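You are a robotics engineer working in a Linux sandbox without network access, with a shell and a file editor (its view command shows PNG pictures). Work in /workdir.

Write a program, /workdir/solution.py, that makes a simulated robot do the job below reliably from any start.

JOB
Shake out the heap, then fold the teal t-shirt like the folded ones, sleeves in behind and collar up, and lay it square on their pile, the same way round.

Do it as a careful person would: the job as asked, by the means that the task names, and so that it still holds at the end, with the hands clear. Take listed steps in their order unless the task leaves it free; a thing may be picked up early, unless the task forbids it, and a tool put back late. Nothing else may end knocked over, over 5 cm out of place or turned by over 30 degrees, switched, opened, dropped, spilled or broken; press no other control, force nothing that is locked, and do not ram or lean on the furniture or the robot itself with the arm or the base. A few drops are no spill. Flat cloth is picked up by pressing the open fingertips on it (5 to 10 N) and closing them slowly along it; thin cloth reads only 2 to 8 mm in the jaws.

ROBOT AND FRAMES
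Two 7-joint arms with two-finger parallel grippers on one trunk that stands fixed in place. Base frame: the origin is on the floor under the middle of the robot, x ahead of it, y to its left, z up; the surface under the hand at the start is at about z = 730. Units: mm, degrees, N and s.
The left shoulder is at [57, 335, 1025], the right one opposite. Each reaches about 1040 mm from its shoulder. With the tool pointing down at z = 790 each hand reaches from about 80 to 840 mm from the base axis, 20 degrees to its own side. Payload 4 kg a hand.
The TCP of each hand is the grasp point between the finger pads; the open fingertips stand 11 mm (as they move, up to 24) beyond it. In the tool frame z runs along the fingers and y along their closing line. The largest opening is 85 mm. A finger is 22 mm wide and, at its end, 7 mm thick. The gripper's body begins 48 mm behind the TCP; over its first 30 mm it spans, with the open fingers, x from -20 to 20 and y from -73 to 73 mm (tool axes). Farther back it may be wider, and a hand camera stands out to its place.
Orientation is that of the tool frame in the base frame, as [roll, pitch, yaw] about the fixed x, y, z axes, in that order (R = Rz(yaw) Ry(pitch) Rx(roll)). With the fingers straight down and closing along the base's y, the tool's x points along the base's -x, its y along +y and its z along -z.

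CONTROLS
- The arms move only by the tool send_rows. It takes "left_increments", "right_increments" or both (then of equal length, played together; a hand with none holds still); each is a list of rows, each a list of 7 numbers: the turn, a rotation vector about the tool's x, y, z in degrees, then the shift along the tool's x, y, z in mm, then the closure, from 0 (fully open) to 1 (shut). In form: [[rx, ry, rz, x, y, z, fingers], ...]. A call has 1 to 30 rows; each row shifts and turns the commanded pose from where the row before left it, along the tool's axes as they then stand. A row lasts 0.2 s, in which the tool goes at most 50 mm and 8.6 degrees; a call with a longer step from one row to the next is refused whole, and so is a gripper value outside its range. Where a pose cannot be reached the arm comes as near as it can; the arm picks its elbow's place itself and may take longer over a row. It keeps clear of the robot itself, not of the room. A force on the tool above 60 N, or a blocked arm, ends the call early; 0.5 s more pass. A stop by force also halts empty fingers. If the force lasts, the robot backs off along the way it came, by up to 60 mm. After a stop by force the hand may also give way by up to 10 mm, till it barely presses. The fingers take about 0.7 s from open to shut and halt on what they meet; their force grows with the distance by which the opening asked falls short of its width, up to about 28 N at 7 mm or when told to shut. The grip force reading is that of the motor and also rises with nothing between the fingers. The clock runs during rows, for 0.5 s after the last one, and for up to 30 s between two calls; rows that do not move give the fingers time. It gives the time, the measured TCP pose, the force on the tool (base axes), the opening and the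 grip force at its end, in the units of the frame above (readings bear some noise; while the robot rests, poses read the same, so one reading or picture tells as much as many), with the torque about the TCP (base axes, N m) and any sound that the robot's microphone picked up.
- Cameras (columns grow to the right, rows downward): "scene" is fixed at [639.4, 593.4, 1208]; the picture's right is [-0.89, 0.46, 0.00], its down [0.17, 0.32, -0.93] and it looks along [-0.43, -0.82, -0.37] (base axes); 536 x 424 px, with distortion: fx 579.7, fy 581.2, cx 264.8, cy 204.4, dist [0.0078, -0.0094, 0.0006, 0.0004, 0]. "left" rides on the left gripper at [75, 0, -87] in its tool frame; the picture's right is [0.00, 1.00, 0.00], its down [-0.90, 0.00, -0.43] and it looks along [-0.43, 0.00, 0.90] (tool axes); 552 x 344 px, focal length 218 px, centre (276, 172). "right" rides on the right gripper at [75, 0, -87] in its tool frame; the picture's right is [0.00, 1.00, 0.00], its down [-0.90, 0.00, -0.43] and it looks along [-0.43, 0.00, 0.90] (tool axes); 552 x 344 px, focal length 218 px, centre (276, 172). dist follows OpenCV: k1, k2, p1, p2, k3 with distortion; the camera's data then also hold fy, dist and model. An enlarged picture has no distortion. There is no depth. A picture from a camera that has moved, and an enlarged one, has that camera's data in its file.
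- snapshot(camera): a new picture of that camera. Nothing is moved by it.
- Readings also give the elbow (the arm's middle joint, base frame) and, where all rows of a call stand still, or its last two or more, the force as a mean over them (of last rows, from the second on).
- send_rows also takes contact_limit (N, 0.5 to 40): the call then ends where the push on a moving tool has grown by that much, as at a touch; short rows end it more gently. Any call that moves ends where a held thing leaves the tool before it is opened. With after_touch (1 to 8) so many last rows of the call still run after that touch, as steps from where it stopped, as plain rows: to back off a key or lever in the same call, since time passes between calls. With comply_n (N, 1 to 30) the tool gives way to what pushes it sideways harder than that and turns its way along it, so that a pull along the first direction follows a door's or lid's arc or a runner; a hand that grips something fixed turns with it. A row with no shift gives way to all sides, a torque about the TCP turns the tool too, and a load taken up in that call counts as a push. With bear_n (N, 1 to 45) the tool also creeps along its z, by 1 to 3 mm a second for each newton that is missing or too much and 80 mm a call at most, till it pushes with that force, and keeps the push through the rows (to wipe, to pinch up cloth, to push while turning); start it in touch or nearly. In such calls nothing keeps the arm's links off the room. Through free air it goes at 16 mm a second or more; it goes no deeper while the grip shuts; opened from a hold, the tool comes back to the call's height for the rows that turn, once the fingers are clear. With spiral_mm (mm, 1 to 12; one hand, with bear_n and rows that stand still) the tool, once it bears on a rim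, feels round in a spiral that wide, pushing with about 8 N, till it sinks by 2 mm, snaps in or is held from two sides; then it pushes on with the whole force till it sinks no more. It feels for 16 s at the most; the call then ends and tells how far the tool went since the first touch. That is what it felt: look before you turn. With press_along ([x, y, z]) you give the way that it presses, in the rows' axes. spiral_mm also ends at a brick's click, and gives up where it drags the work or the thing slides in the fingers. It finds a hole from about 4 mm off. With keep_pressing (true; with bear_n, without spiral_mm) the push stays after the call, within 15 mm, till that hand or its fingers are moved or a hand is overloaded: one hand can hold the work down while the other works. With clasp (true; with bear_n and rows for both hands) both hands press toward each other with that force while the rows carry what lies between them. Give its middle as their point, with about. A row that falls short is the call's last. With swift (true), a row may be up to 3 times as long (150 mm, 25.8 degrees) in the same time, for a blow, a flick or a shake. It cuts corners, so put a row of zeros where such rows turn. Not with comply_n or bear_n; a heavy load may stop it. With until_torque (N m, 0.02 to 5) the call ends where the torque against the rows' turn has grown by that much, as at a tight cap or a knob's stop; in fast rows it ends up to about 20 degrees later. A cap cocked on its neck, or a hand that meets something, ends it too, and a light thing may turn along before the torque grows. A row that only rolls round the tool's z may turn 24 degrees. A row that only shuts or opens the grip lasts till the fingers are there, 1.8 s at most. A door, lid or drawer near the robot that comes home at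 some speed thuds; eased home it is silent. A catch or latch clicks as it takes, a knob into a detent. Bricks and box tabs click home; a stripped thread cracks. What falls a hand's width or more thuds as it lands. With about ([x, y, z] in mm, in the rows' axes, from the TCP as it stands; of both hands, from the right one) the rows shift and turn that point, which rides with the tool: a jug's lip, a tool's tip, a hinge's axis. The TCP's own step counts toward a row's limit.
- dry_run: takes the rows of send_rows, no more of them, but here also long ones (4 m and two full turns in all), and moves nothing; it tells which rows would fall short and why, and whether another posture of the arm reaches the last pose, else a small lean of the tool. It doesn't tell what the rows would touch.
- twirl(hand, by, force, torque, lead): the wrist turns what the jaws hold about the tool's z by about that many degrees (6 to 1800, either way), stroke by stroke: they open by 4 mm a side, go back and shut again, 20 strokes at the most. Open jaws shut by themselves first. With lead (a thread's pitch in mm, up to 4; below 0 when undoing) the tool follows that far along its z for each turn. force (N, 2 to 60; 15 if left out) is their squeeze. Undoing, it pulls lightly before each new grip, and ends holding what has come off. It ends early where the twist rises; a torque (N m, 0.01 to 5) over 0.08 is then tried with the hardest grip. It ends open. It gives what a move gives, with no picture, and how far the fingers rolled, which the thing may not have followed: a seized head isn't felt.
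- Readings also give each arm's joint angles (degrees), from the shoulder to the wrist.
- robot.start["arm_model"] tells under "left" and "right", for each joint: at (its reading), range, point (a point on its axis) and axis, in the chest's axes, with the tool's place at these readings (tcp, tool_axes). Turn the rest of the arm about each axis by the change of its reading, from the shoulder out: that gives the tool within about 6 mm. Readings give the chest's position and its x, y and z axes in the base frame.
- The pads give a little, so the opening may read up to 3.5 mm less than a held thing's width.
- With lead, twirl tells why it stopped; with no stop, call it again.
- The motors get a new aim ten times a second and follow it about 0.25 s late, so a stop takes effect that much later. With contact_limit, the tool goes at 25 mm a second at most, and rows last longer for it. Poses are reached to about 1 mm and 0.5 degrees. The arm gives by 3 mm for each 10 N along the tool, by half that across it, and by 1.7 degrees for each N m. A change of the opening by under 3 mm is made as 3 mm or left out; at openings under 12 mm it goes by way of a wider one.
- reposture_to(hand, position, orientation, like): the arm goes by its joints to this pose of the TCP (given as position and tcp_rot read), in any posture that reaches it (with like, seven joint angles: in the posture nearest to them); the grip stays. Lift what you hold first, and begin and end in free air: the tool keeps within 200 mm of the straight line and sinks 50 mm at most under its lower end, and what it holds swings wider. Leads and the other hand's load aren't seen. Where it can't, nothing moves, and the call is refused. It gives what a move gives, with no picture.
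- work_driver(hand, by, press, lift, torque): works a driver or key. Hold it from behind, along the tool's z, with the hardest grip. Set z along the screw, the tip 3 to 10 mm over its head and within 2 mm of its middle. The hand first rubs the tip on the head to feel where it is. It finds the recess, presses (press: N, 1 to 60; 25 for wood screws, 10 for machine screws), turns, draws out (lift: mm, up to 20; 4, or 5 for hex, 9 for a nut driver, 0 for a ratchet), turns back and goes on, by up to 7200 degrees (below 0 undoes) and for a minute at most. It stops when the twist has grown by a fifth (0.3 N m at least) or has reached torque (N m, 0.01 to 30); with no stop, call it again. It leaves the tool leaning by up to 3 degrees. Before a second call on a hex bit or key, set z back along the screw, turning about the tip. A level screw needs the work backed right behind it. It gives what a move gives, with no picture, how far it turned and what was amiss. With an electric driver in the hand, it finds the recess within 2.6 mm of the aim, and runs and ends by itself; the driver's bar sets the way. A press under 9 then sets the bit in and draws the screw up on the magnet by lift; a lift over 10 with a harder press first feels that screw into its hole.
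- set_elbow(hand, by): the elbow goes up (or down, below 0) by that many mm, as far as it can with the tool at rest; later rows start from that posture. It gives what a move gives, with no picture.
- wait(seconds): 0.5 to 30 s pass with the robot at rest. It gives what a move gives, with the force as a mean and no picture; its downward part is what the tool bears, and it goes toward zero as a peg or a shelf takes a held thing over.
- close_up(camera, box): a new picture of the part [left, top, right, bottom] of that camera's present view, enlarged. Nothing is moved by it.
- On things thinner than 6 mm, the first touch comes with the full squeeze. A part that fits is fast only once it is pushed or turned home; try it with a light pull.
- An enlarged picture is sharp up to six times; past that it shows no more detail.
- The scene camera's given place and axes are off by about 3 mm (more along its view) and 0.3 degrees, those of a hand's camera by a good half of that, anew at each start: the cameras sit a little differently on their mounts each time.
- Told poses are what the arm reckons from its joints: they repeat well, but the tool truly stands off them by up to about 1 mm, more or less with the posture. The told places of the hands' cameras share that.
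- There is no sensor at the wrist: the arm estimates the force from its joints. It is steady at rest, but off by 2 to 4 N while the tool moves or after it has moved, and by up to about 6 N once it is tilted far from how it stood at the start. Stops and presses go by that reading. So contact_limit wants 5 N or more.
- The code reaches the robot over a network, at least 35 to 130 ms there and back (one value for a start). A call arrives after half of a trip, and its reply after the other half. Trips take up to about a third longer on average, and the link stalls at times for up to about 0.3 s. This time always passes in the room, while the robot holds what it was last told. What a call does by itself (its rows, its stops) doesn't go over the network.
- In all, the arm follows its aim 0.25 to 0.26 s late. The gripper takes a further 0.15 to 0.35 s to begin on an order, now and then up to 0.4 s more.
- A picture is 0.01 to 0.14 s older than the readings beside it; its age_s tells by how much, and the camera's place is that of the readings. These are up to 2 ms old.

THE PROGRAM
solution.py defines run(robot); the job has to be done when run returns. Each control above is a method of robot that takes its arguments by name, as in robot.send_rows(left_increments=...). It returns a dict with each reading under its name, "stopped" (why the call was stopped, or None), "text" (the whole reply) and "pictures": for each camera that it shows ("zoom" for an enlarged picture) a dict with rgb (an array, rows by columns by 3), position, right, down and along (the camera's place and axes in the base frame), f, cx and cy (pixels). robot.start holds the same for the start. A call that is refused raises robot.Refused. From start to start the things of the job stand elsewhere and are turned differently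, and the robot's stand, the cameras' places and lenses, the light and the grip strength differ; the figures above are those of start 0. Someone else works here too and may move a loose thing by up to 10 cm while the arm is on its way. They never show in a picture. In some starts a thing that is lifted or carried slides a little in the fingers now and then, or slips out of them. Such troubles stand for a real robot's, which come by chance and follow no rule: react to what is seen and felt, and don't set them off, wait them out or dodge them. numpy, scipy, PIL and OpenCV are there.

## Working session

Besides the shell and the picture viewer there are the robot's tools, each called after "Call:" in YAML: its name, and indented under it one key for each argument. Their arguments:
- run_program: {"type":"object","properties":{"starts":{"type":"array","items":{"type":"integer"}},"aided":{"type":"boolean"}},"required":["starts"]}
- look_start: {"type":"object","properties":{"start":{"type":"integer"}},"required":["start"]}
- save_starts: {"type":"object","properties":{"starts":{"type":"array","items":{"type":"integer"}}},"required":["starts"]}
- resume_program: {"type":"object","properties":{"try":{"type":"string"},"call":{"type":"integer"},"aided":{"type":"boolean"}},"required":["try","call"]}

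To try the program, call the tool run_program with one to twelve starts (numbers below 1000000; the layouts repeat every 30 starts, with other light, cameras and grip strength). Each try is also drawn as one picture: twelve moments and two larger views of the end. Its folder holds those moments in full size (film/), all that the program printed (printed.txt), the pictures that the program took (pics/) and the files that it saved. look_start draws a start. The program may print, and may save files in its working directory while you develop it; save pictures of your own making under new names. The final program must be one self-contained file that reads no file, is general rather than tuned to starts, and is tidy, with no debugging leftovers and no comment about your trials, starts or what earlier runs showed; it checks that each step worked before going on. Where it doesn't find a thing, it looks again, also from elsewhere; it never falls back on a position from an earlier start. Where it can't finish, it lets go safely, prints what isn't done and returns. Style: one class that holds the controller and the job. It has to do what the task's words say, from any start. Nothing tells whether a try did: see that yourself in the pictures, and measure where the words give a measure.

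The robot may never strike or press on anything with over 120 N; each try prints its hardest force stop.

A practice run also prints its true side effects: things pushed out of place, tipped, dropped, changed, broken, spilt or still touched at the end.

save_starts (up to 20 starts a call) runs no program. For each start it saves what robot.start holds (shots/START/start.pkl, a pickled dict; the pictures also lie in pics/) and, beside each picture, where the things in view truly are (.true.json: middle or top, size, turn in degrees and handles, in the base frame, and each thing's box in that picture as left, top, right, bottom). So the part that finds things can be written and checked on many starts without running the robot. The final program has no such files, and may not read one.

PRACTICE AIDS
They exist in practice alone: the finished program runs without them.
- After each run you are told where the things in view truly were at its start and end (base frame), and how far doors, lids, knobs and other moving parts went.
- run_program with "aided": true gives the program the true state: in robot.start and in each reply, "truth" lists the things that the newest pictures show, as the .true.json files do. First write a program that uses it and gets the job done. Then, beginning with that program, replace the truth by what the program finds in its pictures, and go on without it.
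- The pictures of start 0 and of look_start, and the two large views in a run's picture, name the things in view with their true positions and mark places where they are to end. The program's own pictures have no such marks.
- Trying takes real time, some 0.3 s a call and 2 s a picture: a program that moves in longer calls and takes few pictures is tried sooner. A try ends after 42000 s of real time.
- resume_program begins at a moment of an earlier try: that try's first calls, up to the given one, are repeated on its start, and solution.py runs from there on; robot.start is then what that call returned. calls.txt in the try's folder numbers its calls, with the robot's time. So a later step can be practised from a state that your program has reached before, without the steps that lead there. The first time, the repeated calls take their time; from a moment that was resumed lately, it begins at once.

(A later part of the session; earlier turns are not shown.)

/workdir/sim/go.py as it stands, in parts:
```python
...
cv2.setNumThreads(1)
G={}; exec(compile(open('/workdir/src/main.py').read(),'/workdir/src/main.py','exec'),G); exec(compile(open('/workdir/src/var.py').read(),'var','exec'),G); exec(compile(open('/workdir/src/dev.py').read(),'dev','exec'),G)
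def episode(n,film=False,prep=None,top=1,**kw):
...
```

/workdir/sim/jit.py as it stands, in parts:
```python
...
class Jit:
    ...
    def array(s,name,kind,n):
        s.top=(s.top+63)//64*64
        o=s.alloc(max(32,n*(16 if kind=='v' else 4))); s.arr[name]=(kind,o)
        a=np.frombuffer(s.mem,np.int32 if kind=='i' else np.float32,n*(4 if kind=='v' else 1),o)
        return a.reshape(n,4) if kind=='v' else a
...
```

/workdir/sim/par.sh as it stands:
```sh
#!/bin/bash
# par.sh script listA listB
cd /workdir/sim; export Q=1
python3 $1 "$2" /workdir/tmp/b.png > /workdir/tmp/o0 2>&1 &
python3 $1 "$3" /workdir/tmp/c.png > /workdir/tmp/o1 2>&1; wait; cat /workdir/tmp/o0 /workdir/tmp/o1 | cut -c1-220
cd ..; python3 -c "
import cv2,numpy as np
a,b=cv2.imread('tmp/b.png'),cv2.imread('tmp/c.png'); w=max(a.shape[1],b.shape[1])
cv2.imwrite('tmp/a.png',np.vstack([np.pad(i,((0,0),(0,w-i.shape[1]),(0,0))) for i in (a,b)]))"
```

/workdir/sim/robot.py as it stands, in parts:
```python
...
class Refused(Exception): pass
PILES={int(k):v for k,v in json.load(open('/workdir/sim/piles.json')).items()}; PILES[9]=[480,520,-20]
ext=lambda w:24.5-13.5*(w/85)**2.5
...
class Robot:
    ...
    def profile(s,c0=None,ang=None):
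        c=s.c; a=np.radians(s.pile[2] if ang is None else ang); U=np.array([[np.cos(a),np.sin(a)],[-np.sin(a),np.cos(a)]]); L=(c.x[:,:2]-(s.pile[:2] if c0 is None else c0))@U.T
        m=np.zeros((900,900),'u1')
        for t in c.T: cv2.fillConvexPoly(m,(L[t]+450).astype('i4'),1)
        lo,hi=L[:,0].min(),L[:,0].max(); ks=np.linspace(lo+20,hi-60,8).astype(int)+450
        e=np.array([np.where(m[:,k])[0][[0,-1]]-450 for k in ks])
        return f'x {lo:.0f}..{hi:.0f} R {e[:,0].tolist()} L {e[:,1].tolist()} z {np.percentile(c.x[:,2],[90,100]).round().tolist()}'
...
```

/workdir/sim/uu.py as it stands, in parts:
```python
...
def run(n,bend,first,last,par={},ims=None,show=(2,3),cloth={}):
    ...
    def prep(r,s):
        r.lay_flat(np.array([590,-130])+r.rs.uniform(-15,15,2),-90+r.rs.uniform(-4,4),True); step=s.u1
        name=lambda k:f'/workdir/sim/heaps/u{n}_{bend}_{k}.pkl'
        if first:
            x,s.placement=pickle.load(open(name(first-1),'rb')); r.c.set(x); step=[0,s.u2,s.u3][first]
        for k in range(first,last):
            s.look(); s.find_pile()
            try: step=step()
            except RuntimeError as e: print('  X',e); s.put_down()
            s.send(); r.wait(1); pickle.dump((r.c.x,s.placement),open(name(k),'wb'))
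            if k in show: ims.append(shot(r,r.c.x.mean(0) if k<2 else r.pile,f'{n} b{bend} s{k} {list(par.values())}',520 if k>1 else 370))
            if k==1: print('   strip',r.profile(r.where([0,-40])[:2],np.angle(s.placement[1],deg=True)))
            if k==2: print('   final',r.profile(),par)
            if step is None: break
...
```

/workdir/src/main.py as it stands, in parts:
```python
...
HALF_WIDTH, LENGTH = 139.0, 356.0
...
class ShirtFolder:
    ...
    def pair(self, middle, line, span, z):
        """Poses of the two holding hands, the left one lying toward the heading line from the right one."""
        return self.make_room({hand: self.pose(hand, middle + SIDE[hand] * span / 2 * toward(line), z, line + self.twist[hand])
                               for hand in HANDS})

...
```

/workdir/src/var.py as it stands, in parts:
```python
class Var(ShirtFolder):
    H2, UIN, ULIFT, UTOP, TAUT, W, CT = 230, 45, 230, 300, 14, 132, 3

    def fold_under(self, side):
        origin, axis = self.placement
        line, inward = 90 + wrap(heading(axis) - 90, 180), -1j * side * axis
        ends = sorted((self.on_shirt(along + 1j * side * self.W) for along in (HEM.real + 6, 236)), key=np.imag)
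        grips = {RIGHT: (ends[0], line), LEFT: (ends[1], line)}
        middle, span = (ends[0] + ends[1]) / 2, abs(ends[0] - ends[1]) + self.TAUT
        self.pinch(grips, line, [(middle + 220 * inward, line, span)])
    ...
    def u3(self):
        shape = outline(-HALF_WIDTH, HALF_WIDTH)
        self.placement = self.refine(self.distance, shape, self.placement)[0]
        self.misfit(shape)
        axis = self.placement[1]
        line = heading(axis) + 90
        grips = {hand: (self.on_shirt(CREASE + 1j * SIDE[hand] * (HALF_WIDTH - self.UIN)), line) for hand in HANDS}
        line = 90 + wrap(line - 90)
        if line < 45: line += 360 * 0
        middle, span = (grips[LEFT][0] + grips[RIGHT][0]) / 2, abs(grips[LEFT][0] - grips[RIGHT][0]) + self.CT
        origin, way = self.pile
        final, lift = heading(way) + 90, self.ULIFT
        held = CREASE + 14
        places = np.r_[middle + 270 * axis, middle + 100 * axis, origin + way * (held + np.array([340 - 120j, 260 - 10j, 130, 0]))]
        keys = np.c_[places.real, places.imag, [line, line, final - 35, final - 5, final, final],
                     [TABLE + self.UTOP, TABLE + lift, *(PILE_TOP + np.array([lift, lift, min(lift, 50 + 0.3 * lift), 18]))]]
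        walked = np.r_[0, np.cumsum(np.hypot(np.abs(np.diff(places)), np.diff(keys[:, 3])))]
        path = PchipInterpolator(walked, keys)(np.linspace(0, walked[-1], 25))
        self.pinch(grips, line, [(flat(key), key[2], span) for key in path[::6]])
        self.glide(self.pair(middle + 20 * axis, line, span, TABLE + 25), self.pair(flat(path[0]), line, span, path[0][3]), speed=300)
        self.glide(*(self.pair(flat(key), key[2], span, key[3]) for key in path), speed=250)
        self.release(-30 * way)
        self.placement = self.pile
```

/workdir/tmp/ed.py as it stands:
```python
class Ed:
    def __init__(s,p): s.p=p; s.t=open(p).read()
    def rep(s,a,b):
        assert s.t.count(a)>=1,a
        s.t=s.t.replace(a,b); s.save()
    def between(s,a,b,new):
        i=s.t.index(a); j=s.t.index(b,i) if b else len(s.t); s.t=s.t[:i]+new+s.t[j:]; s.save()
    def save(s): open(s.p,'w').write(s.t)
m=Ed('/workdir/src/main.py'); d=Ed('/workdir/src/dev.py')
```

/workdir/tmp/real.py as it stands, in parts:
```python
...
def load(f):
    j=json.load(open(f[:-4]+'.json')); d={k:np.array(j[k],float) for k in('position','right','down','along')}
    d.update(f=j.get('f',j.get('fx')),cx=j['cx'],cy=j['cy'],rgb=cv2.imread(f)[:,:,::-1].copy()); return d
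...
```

View /workdir/tmp/a.png

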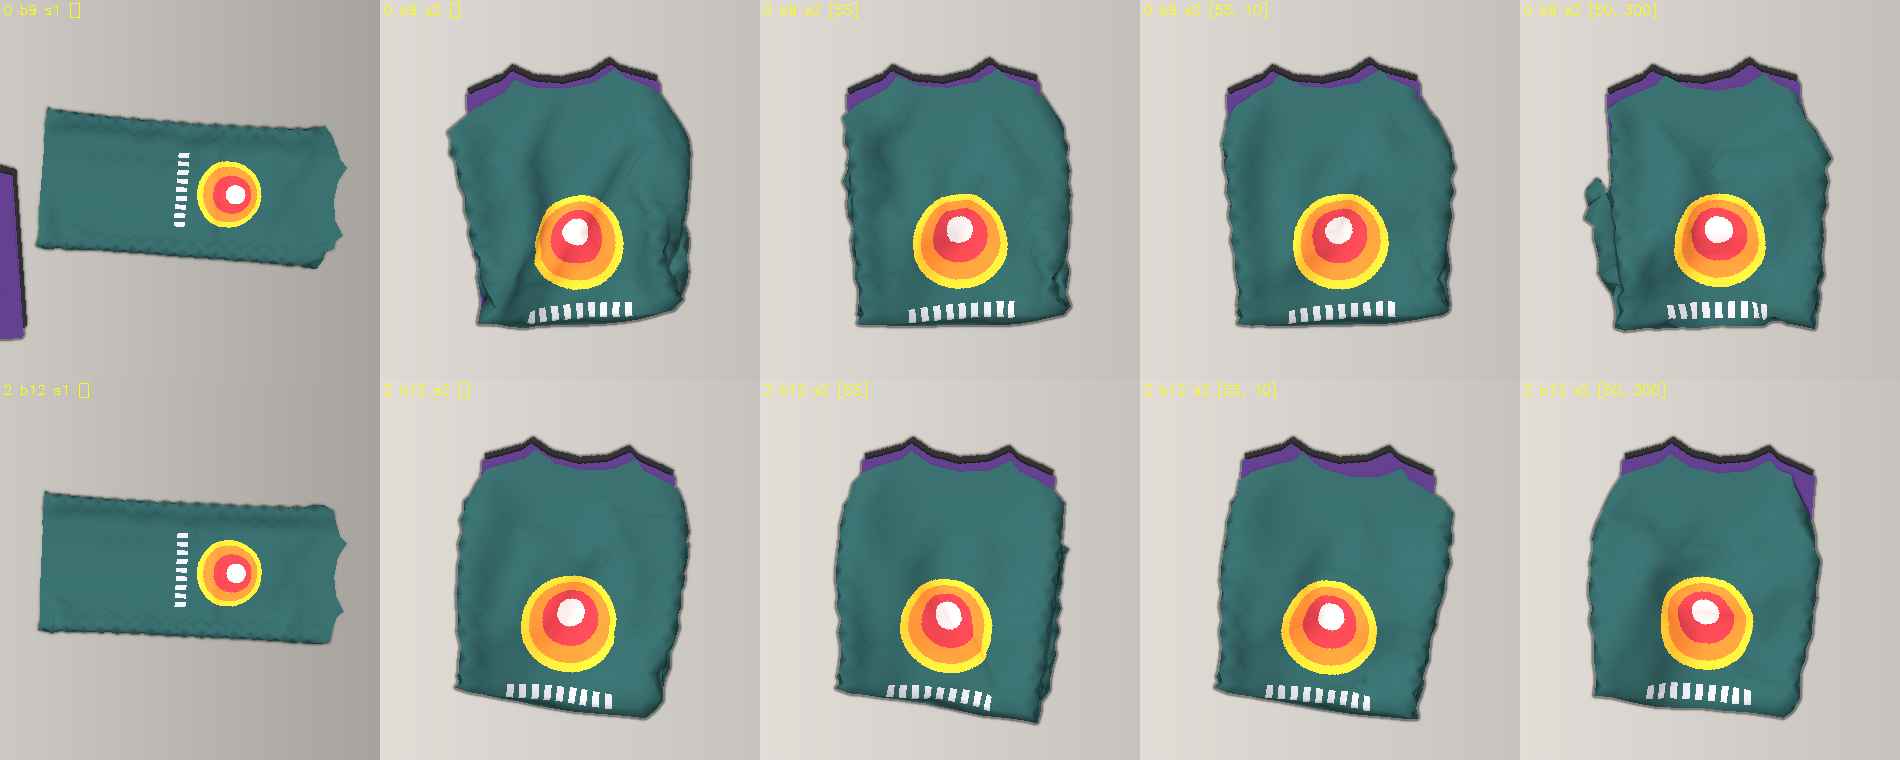

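```bash
cd /workdir; python3 - <<'E'
exec(open('/workdir/tmp/ed.py').read())
v=Ed('/workdir/src/var.py')
v.rep("H2, UIN, ULIFT, UTOP, TAUT, W, CT = 230, 45, 230, 300, 14, 132, 3","H2, UIN, ULIFT, UTOP, TAUT, W, CT, BACK, OVER, FAR, SPEED = 230, 48, 230, 300, 12, 125, 6, 270, 0, 0, 250")
v.rep("(HALF_WIDTH - self.UIN)","(self.W + 4 - self.UIN)")
v.rep("np.r_[middle + 270 * axis, middle + 100 * axis, origin + way * (held + np.array([340 - 120j, 260 - 10j, 130, 0]))]","np.r_[middle + self.BACK * axis, middle + (self.BACK - 170) * axis, origin + way * (held + np.array([340 - 120j + self.FAR, 260 - 10j + self.FAR + 1j * self.OVER, 130 + 0.7j * self.OVER, 0]))]")
v.rep("self.pair(middle + 20 * axis, line","self.pair(middle + self.BACK / 14 * axis, line")
v.rep("speed=250)","speed=self.SPEED)")
u=Ed('/workdir/sim/uu.py')
u.rep("r.profile(),par)","r.profile(),par,[w[:40] for w in r.warn][:2])")
import json,numpy as np
P=json.load(open('/workdir/sim/piles.json'))
out=[]
for k,(x,y,a) in P.items():
    c=complex(x,y)+np.exp(1j*np.radians(a))*np.array([-180-140j,150-140j]); out.append((int(k),np.round(c).tolist()))
print(sorted(out,key=lambda o:min(np.imag(o[1])))[:12])
E
SHOW="(2,)" COLS=6 sim/par.sh uu.py "[(0,9,0,3)]+[(0,9,2,3,p) for p in (dict(BACK=130),dict(BACK=0),dict(BACK=0,UTOP=200,ULIFT=200),dict(BACK=-60,UTOP=100,ULIFT=100),dict(ULIFT=170),dict(OVER=25),dict(UIN=55),dict(UIN=62),dict(SPEED=150),dict(SPEED=400),dict(FAR=50))]" "[(2,12,0,3)]+[(2,12,2,3,p) for p in (dict(BACK=130),dict(BACK=0),dict(BACK=0,UTOP=200,ULIFT=200),dict(BACK=-60,UTOP=100,ULIFT=100),dict(ULIFT=170),dict(OVER=25),dict(UIN=55),dict(UIN=62),dict(SPEED=150),dict(SPEED=400),dict(FAR=50))]"; python3 -c "
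import cv2; a=cv2.imread('tmp/a.png'); cv2.imwrite('tmp/a.png',cv2.resize(a,None,fx=.75,fy=.75,interpolation=cv2.INTER_AREA))"
```

```text
[(5, [(262+316j), (575+214j)]), (18, [(385+224j), (695+337j)]), (8, [(258+228j), (587+257j)]), (22, [(270+304j), (593+236j)]), (15, [(319+242j), (649+253j)]), (24, [(260+327j), (581+247j)]), (0, [(296+248j), (625+271j)]), (16, [(271+258j), (598+304j)]), (6, [(316+262j), (636+341j)]), (1, [(276+263j), (605+286j)]), (26, [(264+354j), (583+269j)]), (17, [(320+273j), (639+359j)])]
   strip x -319..317 R [-126, -127, -123, -123, -126, -126, -128, -135] L [133, 131, 130, 130, 131, 132, 133, 137] z [749.0, 757.0]
   final x -195..162 R [-149, -160, -174, -183, -186, -184, -181, -156] L [117, 139, 141, 144, 143, 141, 141, 127] z [793.0, 817.0] {} ['right REPOSTURE refused [484. -55. 888.]', 'right SHORT 10 1 at [474. -71. 945.] q 
   final x -199..157 R [-143, -160, -164, -173, -184, -190, -166, -145] L [104, 130, 132, 132, 134, 134, 139, 140] z [797.0, 824.0] {'BACK': 130} ['right REPOSTURE refused [484. -55. 888.]', 'right SHORT 10 1 at [473. -7
   final x -196..163 R [-147, -159, -179, -190, -194, -187, -151, -149] L [99, 129, 132, 137, 137, 138, 145, 137] z [796.0, 823.0] {'BACK': 0} ['right REPOSTURE refused [484. -55. 888.]', 'right SHORT 10 1 at [473. -71. 
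   final x -189..164 R [-145, -159, -167, -172, -174, -195, -161, -153] L [110, 130, 125, 134, 135, 135, 136, 143] z [798.0, 825.0] {'BACK': 0, 'UTOP': 200, 'ULIFT': 200} ['right REPOSTURE refused [484. -55. 888.]', 'rig
   final x -194..163 R [-141, -151, -161, -167, -170, -191, -173, -152] L [84, 135, 128, 124, 121, 118, 113, 113] z [797.0, 814.0] {'BACK': -60, 'UTOP': 100, 'ULIFT': 100} ['right REPOSTURE refused [484. -55. 888.]', 'ri
   final x -193..163 R [-143, -156, -176, -184, -196, -210, -152, -150] L [110, 133, 131, 129, 134, 135, 136, 140] z [795.0, 818.0] {'ULIFT': 170} ['right REPOSTURE refused [484. -55. 888.]', 'right SHORT 10 1 at [473. -
   final x -193..164 R [-140, -150, -158, -158, -167, -174, -178, -161] L [122, 143, 146, 150, 149, 151, 155, 142] z [794.0, 817.0] {'OVER': 25} ['right REPOSTURE refused [484. -55. 888.]', 'right SHORT 10 1 at [473. -71
   final x -191..163 R [-140, -147, -157, -164, -168, -174, -177, -163] L [102, 125, 127, 128, 128, 128, 132, 128] z [794.0, 823.0] {'UIN': 55} ['right REPOSTURE refused [491. -56. 888.]', 'right SHORT 7 1 at [480. -71. 
   final x -187..165 R [-130, -137, -145, -149, -158, -161, -163, -158] L [104, 138, 137, 140, 144, 146, 146, 140] z [801.0, 830.0] {'UIN': 62} ['right REPOSTURE refused [498. -56. 888.]', 'right SHORT 5 1 at [486. -72. 
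   final x -195..159 R [-146, -156, -162, -165, -168, -176, -167, -153] L [109, 134, 137, 138, 140, 139, 136, 119] z [795.0, 816.0] {'SPEED': 150} ['right REPOSTURE refused [484. -55. 888.]', 'right SHORT 10 1 at [473. -
   final x -190..165 R [-140, -149, -162, -167, -164, -175, -163, -155] L [123, 137, 138, 139, 139, 135, 133, 126] z [799.0, 824.0] {'SPEED': 400} ['right REPOSTURE refused [484. -55. 888.]', 'right SHORT 10 1 at [473. -
   final x -192..166 R [-135, -144, -148, -155, -156, -157, -158, -157] L [121, 141, 141, 144, 145, 146, 150, 137] z [796.0, 822.0] {'FAR': 50} ['right REPOSTURE refused [484. -55. 888.]', 'right SHORT 10 1 at [473. -71.
   strip x -318..316 R [-124, -125, -124, -124, -128, -126, -126, -130] L [134, 131, 129, 129, 131, 131, 133, 136] z [750.0, 769.0]
   final x -196..161 R [-128, -151, -158, -161, -167, -170, -162, -158] L [117, 130, 130, 130, 128, 129, 127, 125] z [801.0, 819.0] {} ['right REPOSTURE refused [481. -68. 888.]', 'right SHORT 16 2 at [471. -82. 945.] q 
   final x -198..165 R [-142, -151, -160, -160, -164, -166, -164, -148] L [110, 133, 132, 136, 142, 145, 146, 143] z [797.0, 825.0] {'BACK': 130} ['right REPOSTURE refused [481. -68. 888.]', 'right SHORT 16 2 at [471. -8
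   final x -196..163 R [-142, -149, -156, -160, -160, -159, -158, -152] L [118, 131, 131, 139, 144, 148, 150, 150] z [795.0, 817.0] {'BACK': 0} ['right REPOSTURE refused [481. -68. 888.]', 'right SHORT 16 2 at [471. -82.
   final x -195..165 R [-147, -149, -156, -159, -163, -169, -146, -149] L [119, 131, 134, 142, 146, 148, 150, 149] z [794.0, 818.0] {'BACK': 0, 'UTOP': 200, 'ULIFT': 200} ['right REPOSTURE refused [481. -68. 888.]', 'rig
   final x -194..168 R [-134, -149, -157, -165, -176, -169, -147, -128] L [103, 128, 123, 123, 125, 123, 121, 121] z [798.0, 824.0] {'BACK': -60, 'UTOP': 100, 'ULIFT': 100} ['right REPOSTURE refused [481. -68. 888.]', 'r
   final x -197..157 R [-131, -150, -155, -160, -163, -164, -131, -130] L [99, 131, 131, 139, 143, 150, 154, 152] z [798.0, 817.0] {'ULIFT': 170} ['right REPOSTURE refused [481. -68. 888.]', 'right SHORT 16 2 at [471. -8
   final x -199..160 R [-127, -144, -153, -161, -164, -168, -164, -161] L [118, 133, 140, 141, 141, 140, 141, 133] z [797.0, 813.0] {'OVER': 25} ['right REPOSTURE refused [481. -68. 888.]', 'right SHORT 16 2 at [471. -82
   final x -192..167 R [-135, -145, -149, -152, -155, -158, -157, -146] L [120, 122, 121, 124, 131, 133, 134, 139] z [797.0, 819.0] {'UIN': 55} ['right REPOSTURE refused [488. -68. 888.]', 'right SHORT 14 2 at [477. -82.
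   final x -198..162 R [-142, -150, -155, -162, -167, -173, -172, -163] L [89, 126, 119, 121, 124, 125, 127, 132] z [795.0, 816.0] {'UIN': 62} ['right REPOSTURE refused [495. -68. 888.]', 'right SHORT 12 2 at [483. -83. 
   final x -206..158 R [-131, -150, -160, -167, -179, -195, -160, -156] L [58, 133, 131, 133, 136, 137, 140, 140] z [797.0, 816.0] {'SPEED': 150} ['right REPOSTURE refused [481. -68. 888.]', 'right SHORT 16 2 at [471. -8
   final x -199..162 R [-128, -149, -158, -162, -166, -168, -162, -157] L [117, 129, 131, 131, 135, 134, 141, 139] z [798.0, 811.0] {'SPEED': 400} ['right REPOSTURE refused [481. -68. 888.]', 'right SHORT 16 2 at [471. -
   final x -200..160 R [-128, -146, -151, -155, -158, -159, -152, -152] L [117, 129, 131, 132, 132, 134, 131, 134] z [796.0, 813.0] {'FAR': 50} ['right REPOSTURE refused [481. -68. 888.]', 'right SHORT 16 2 at [471. -82.
```

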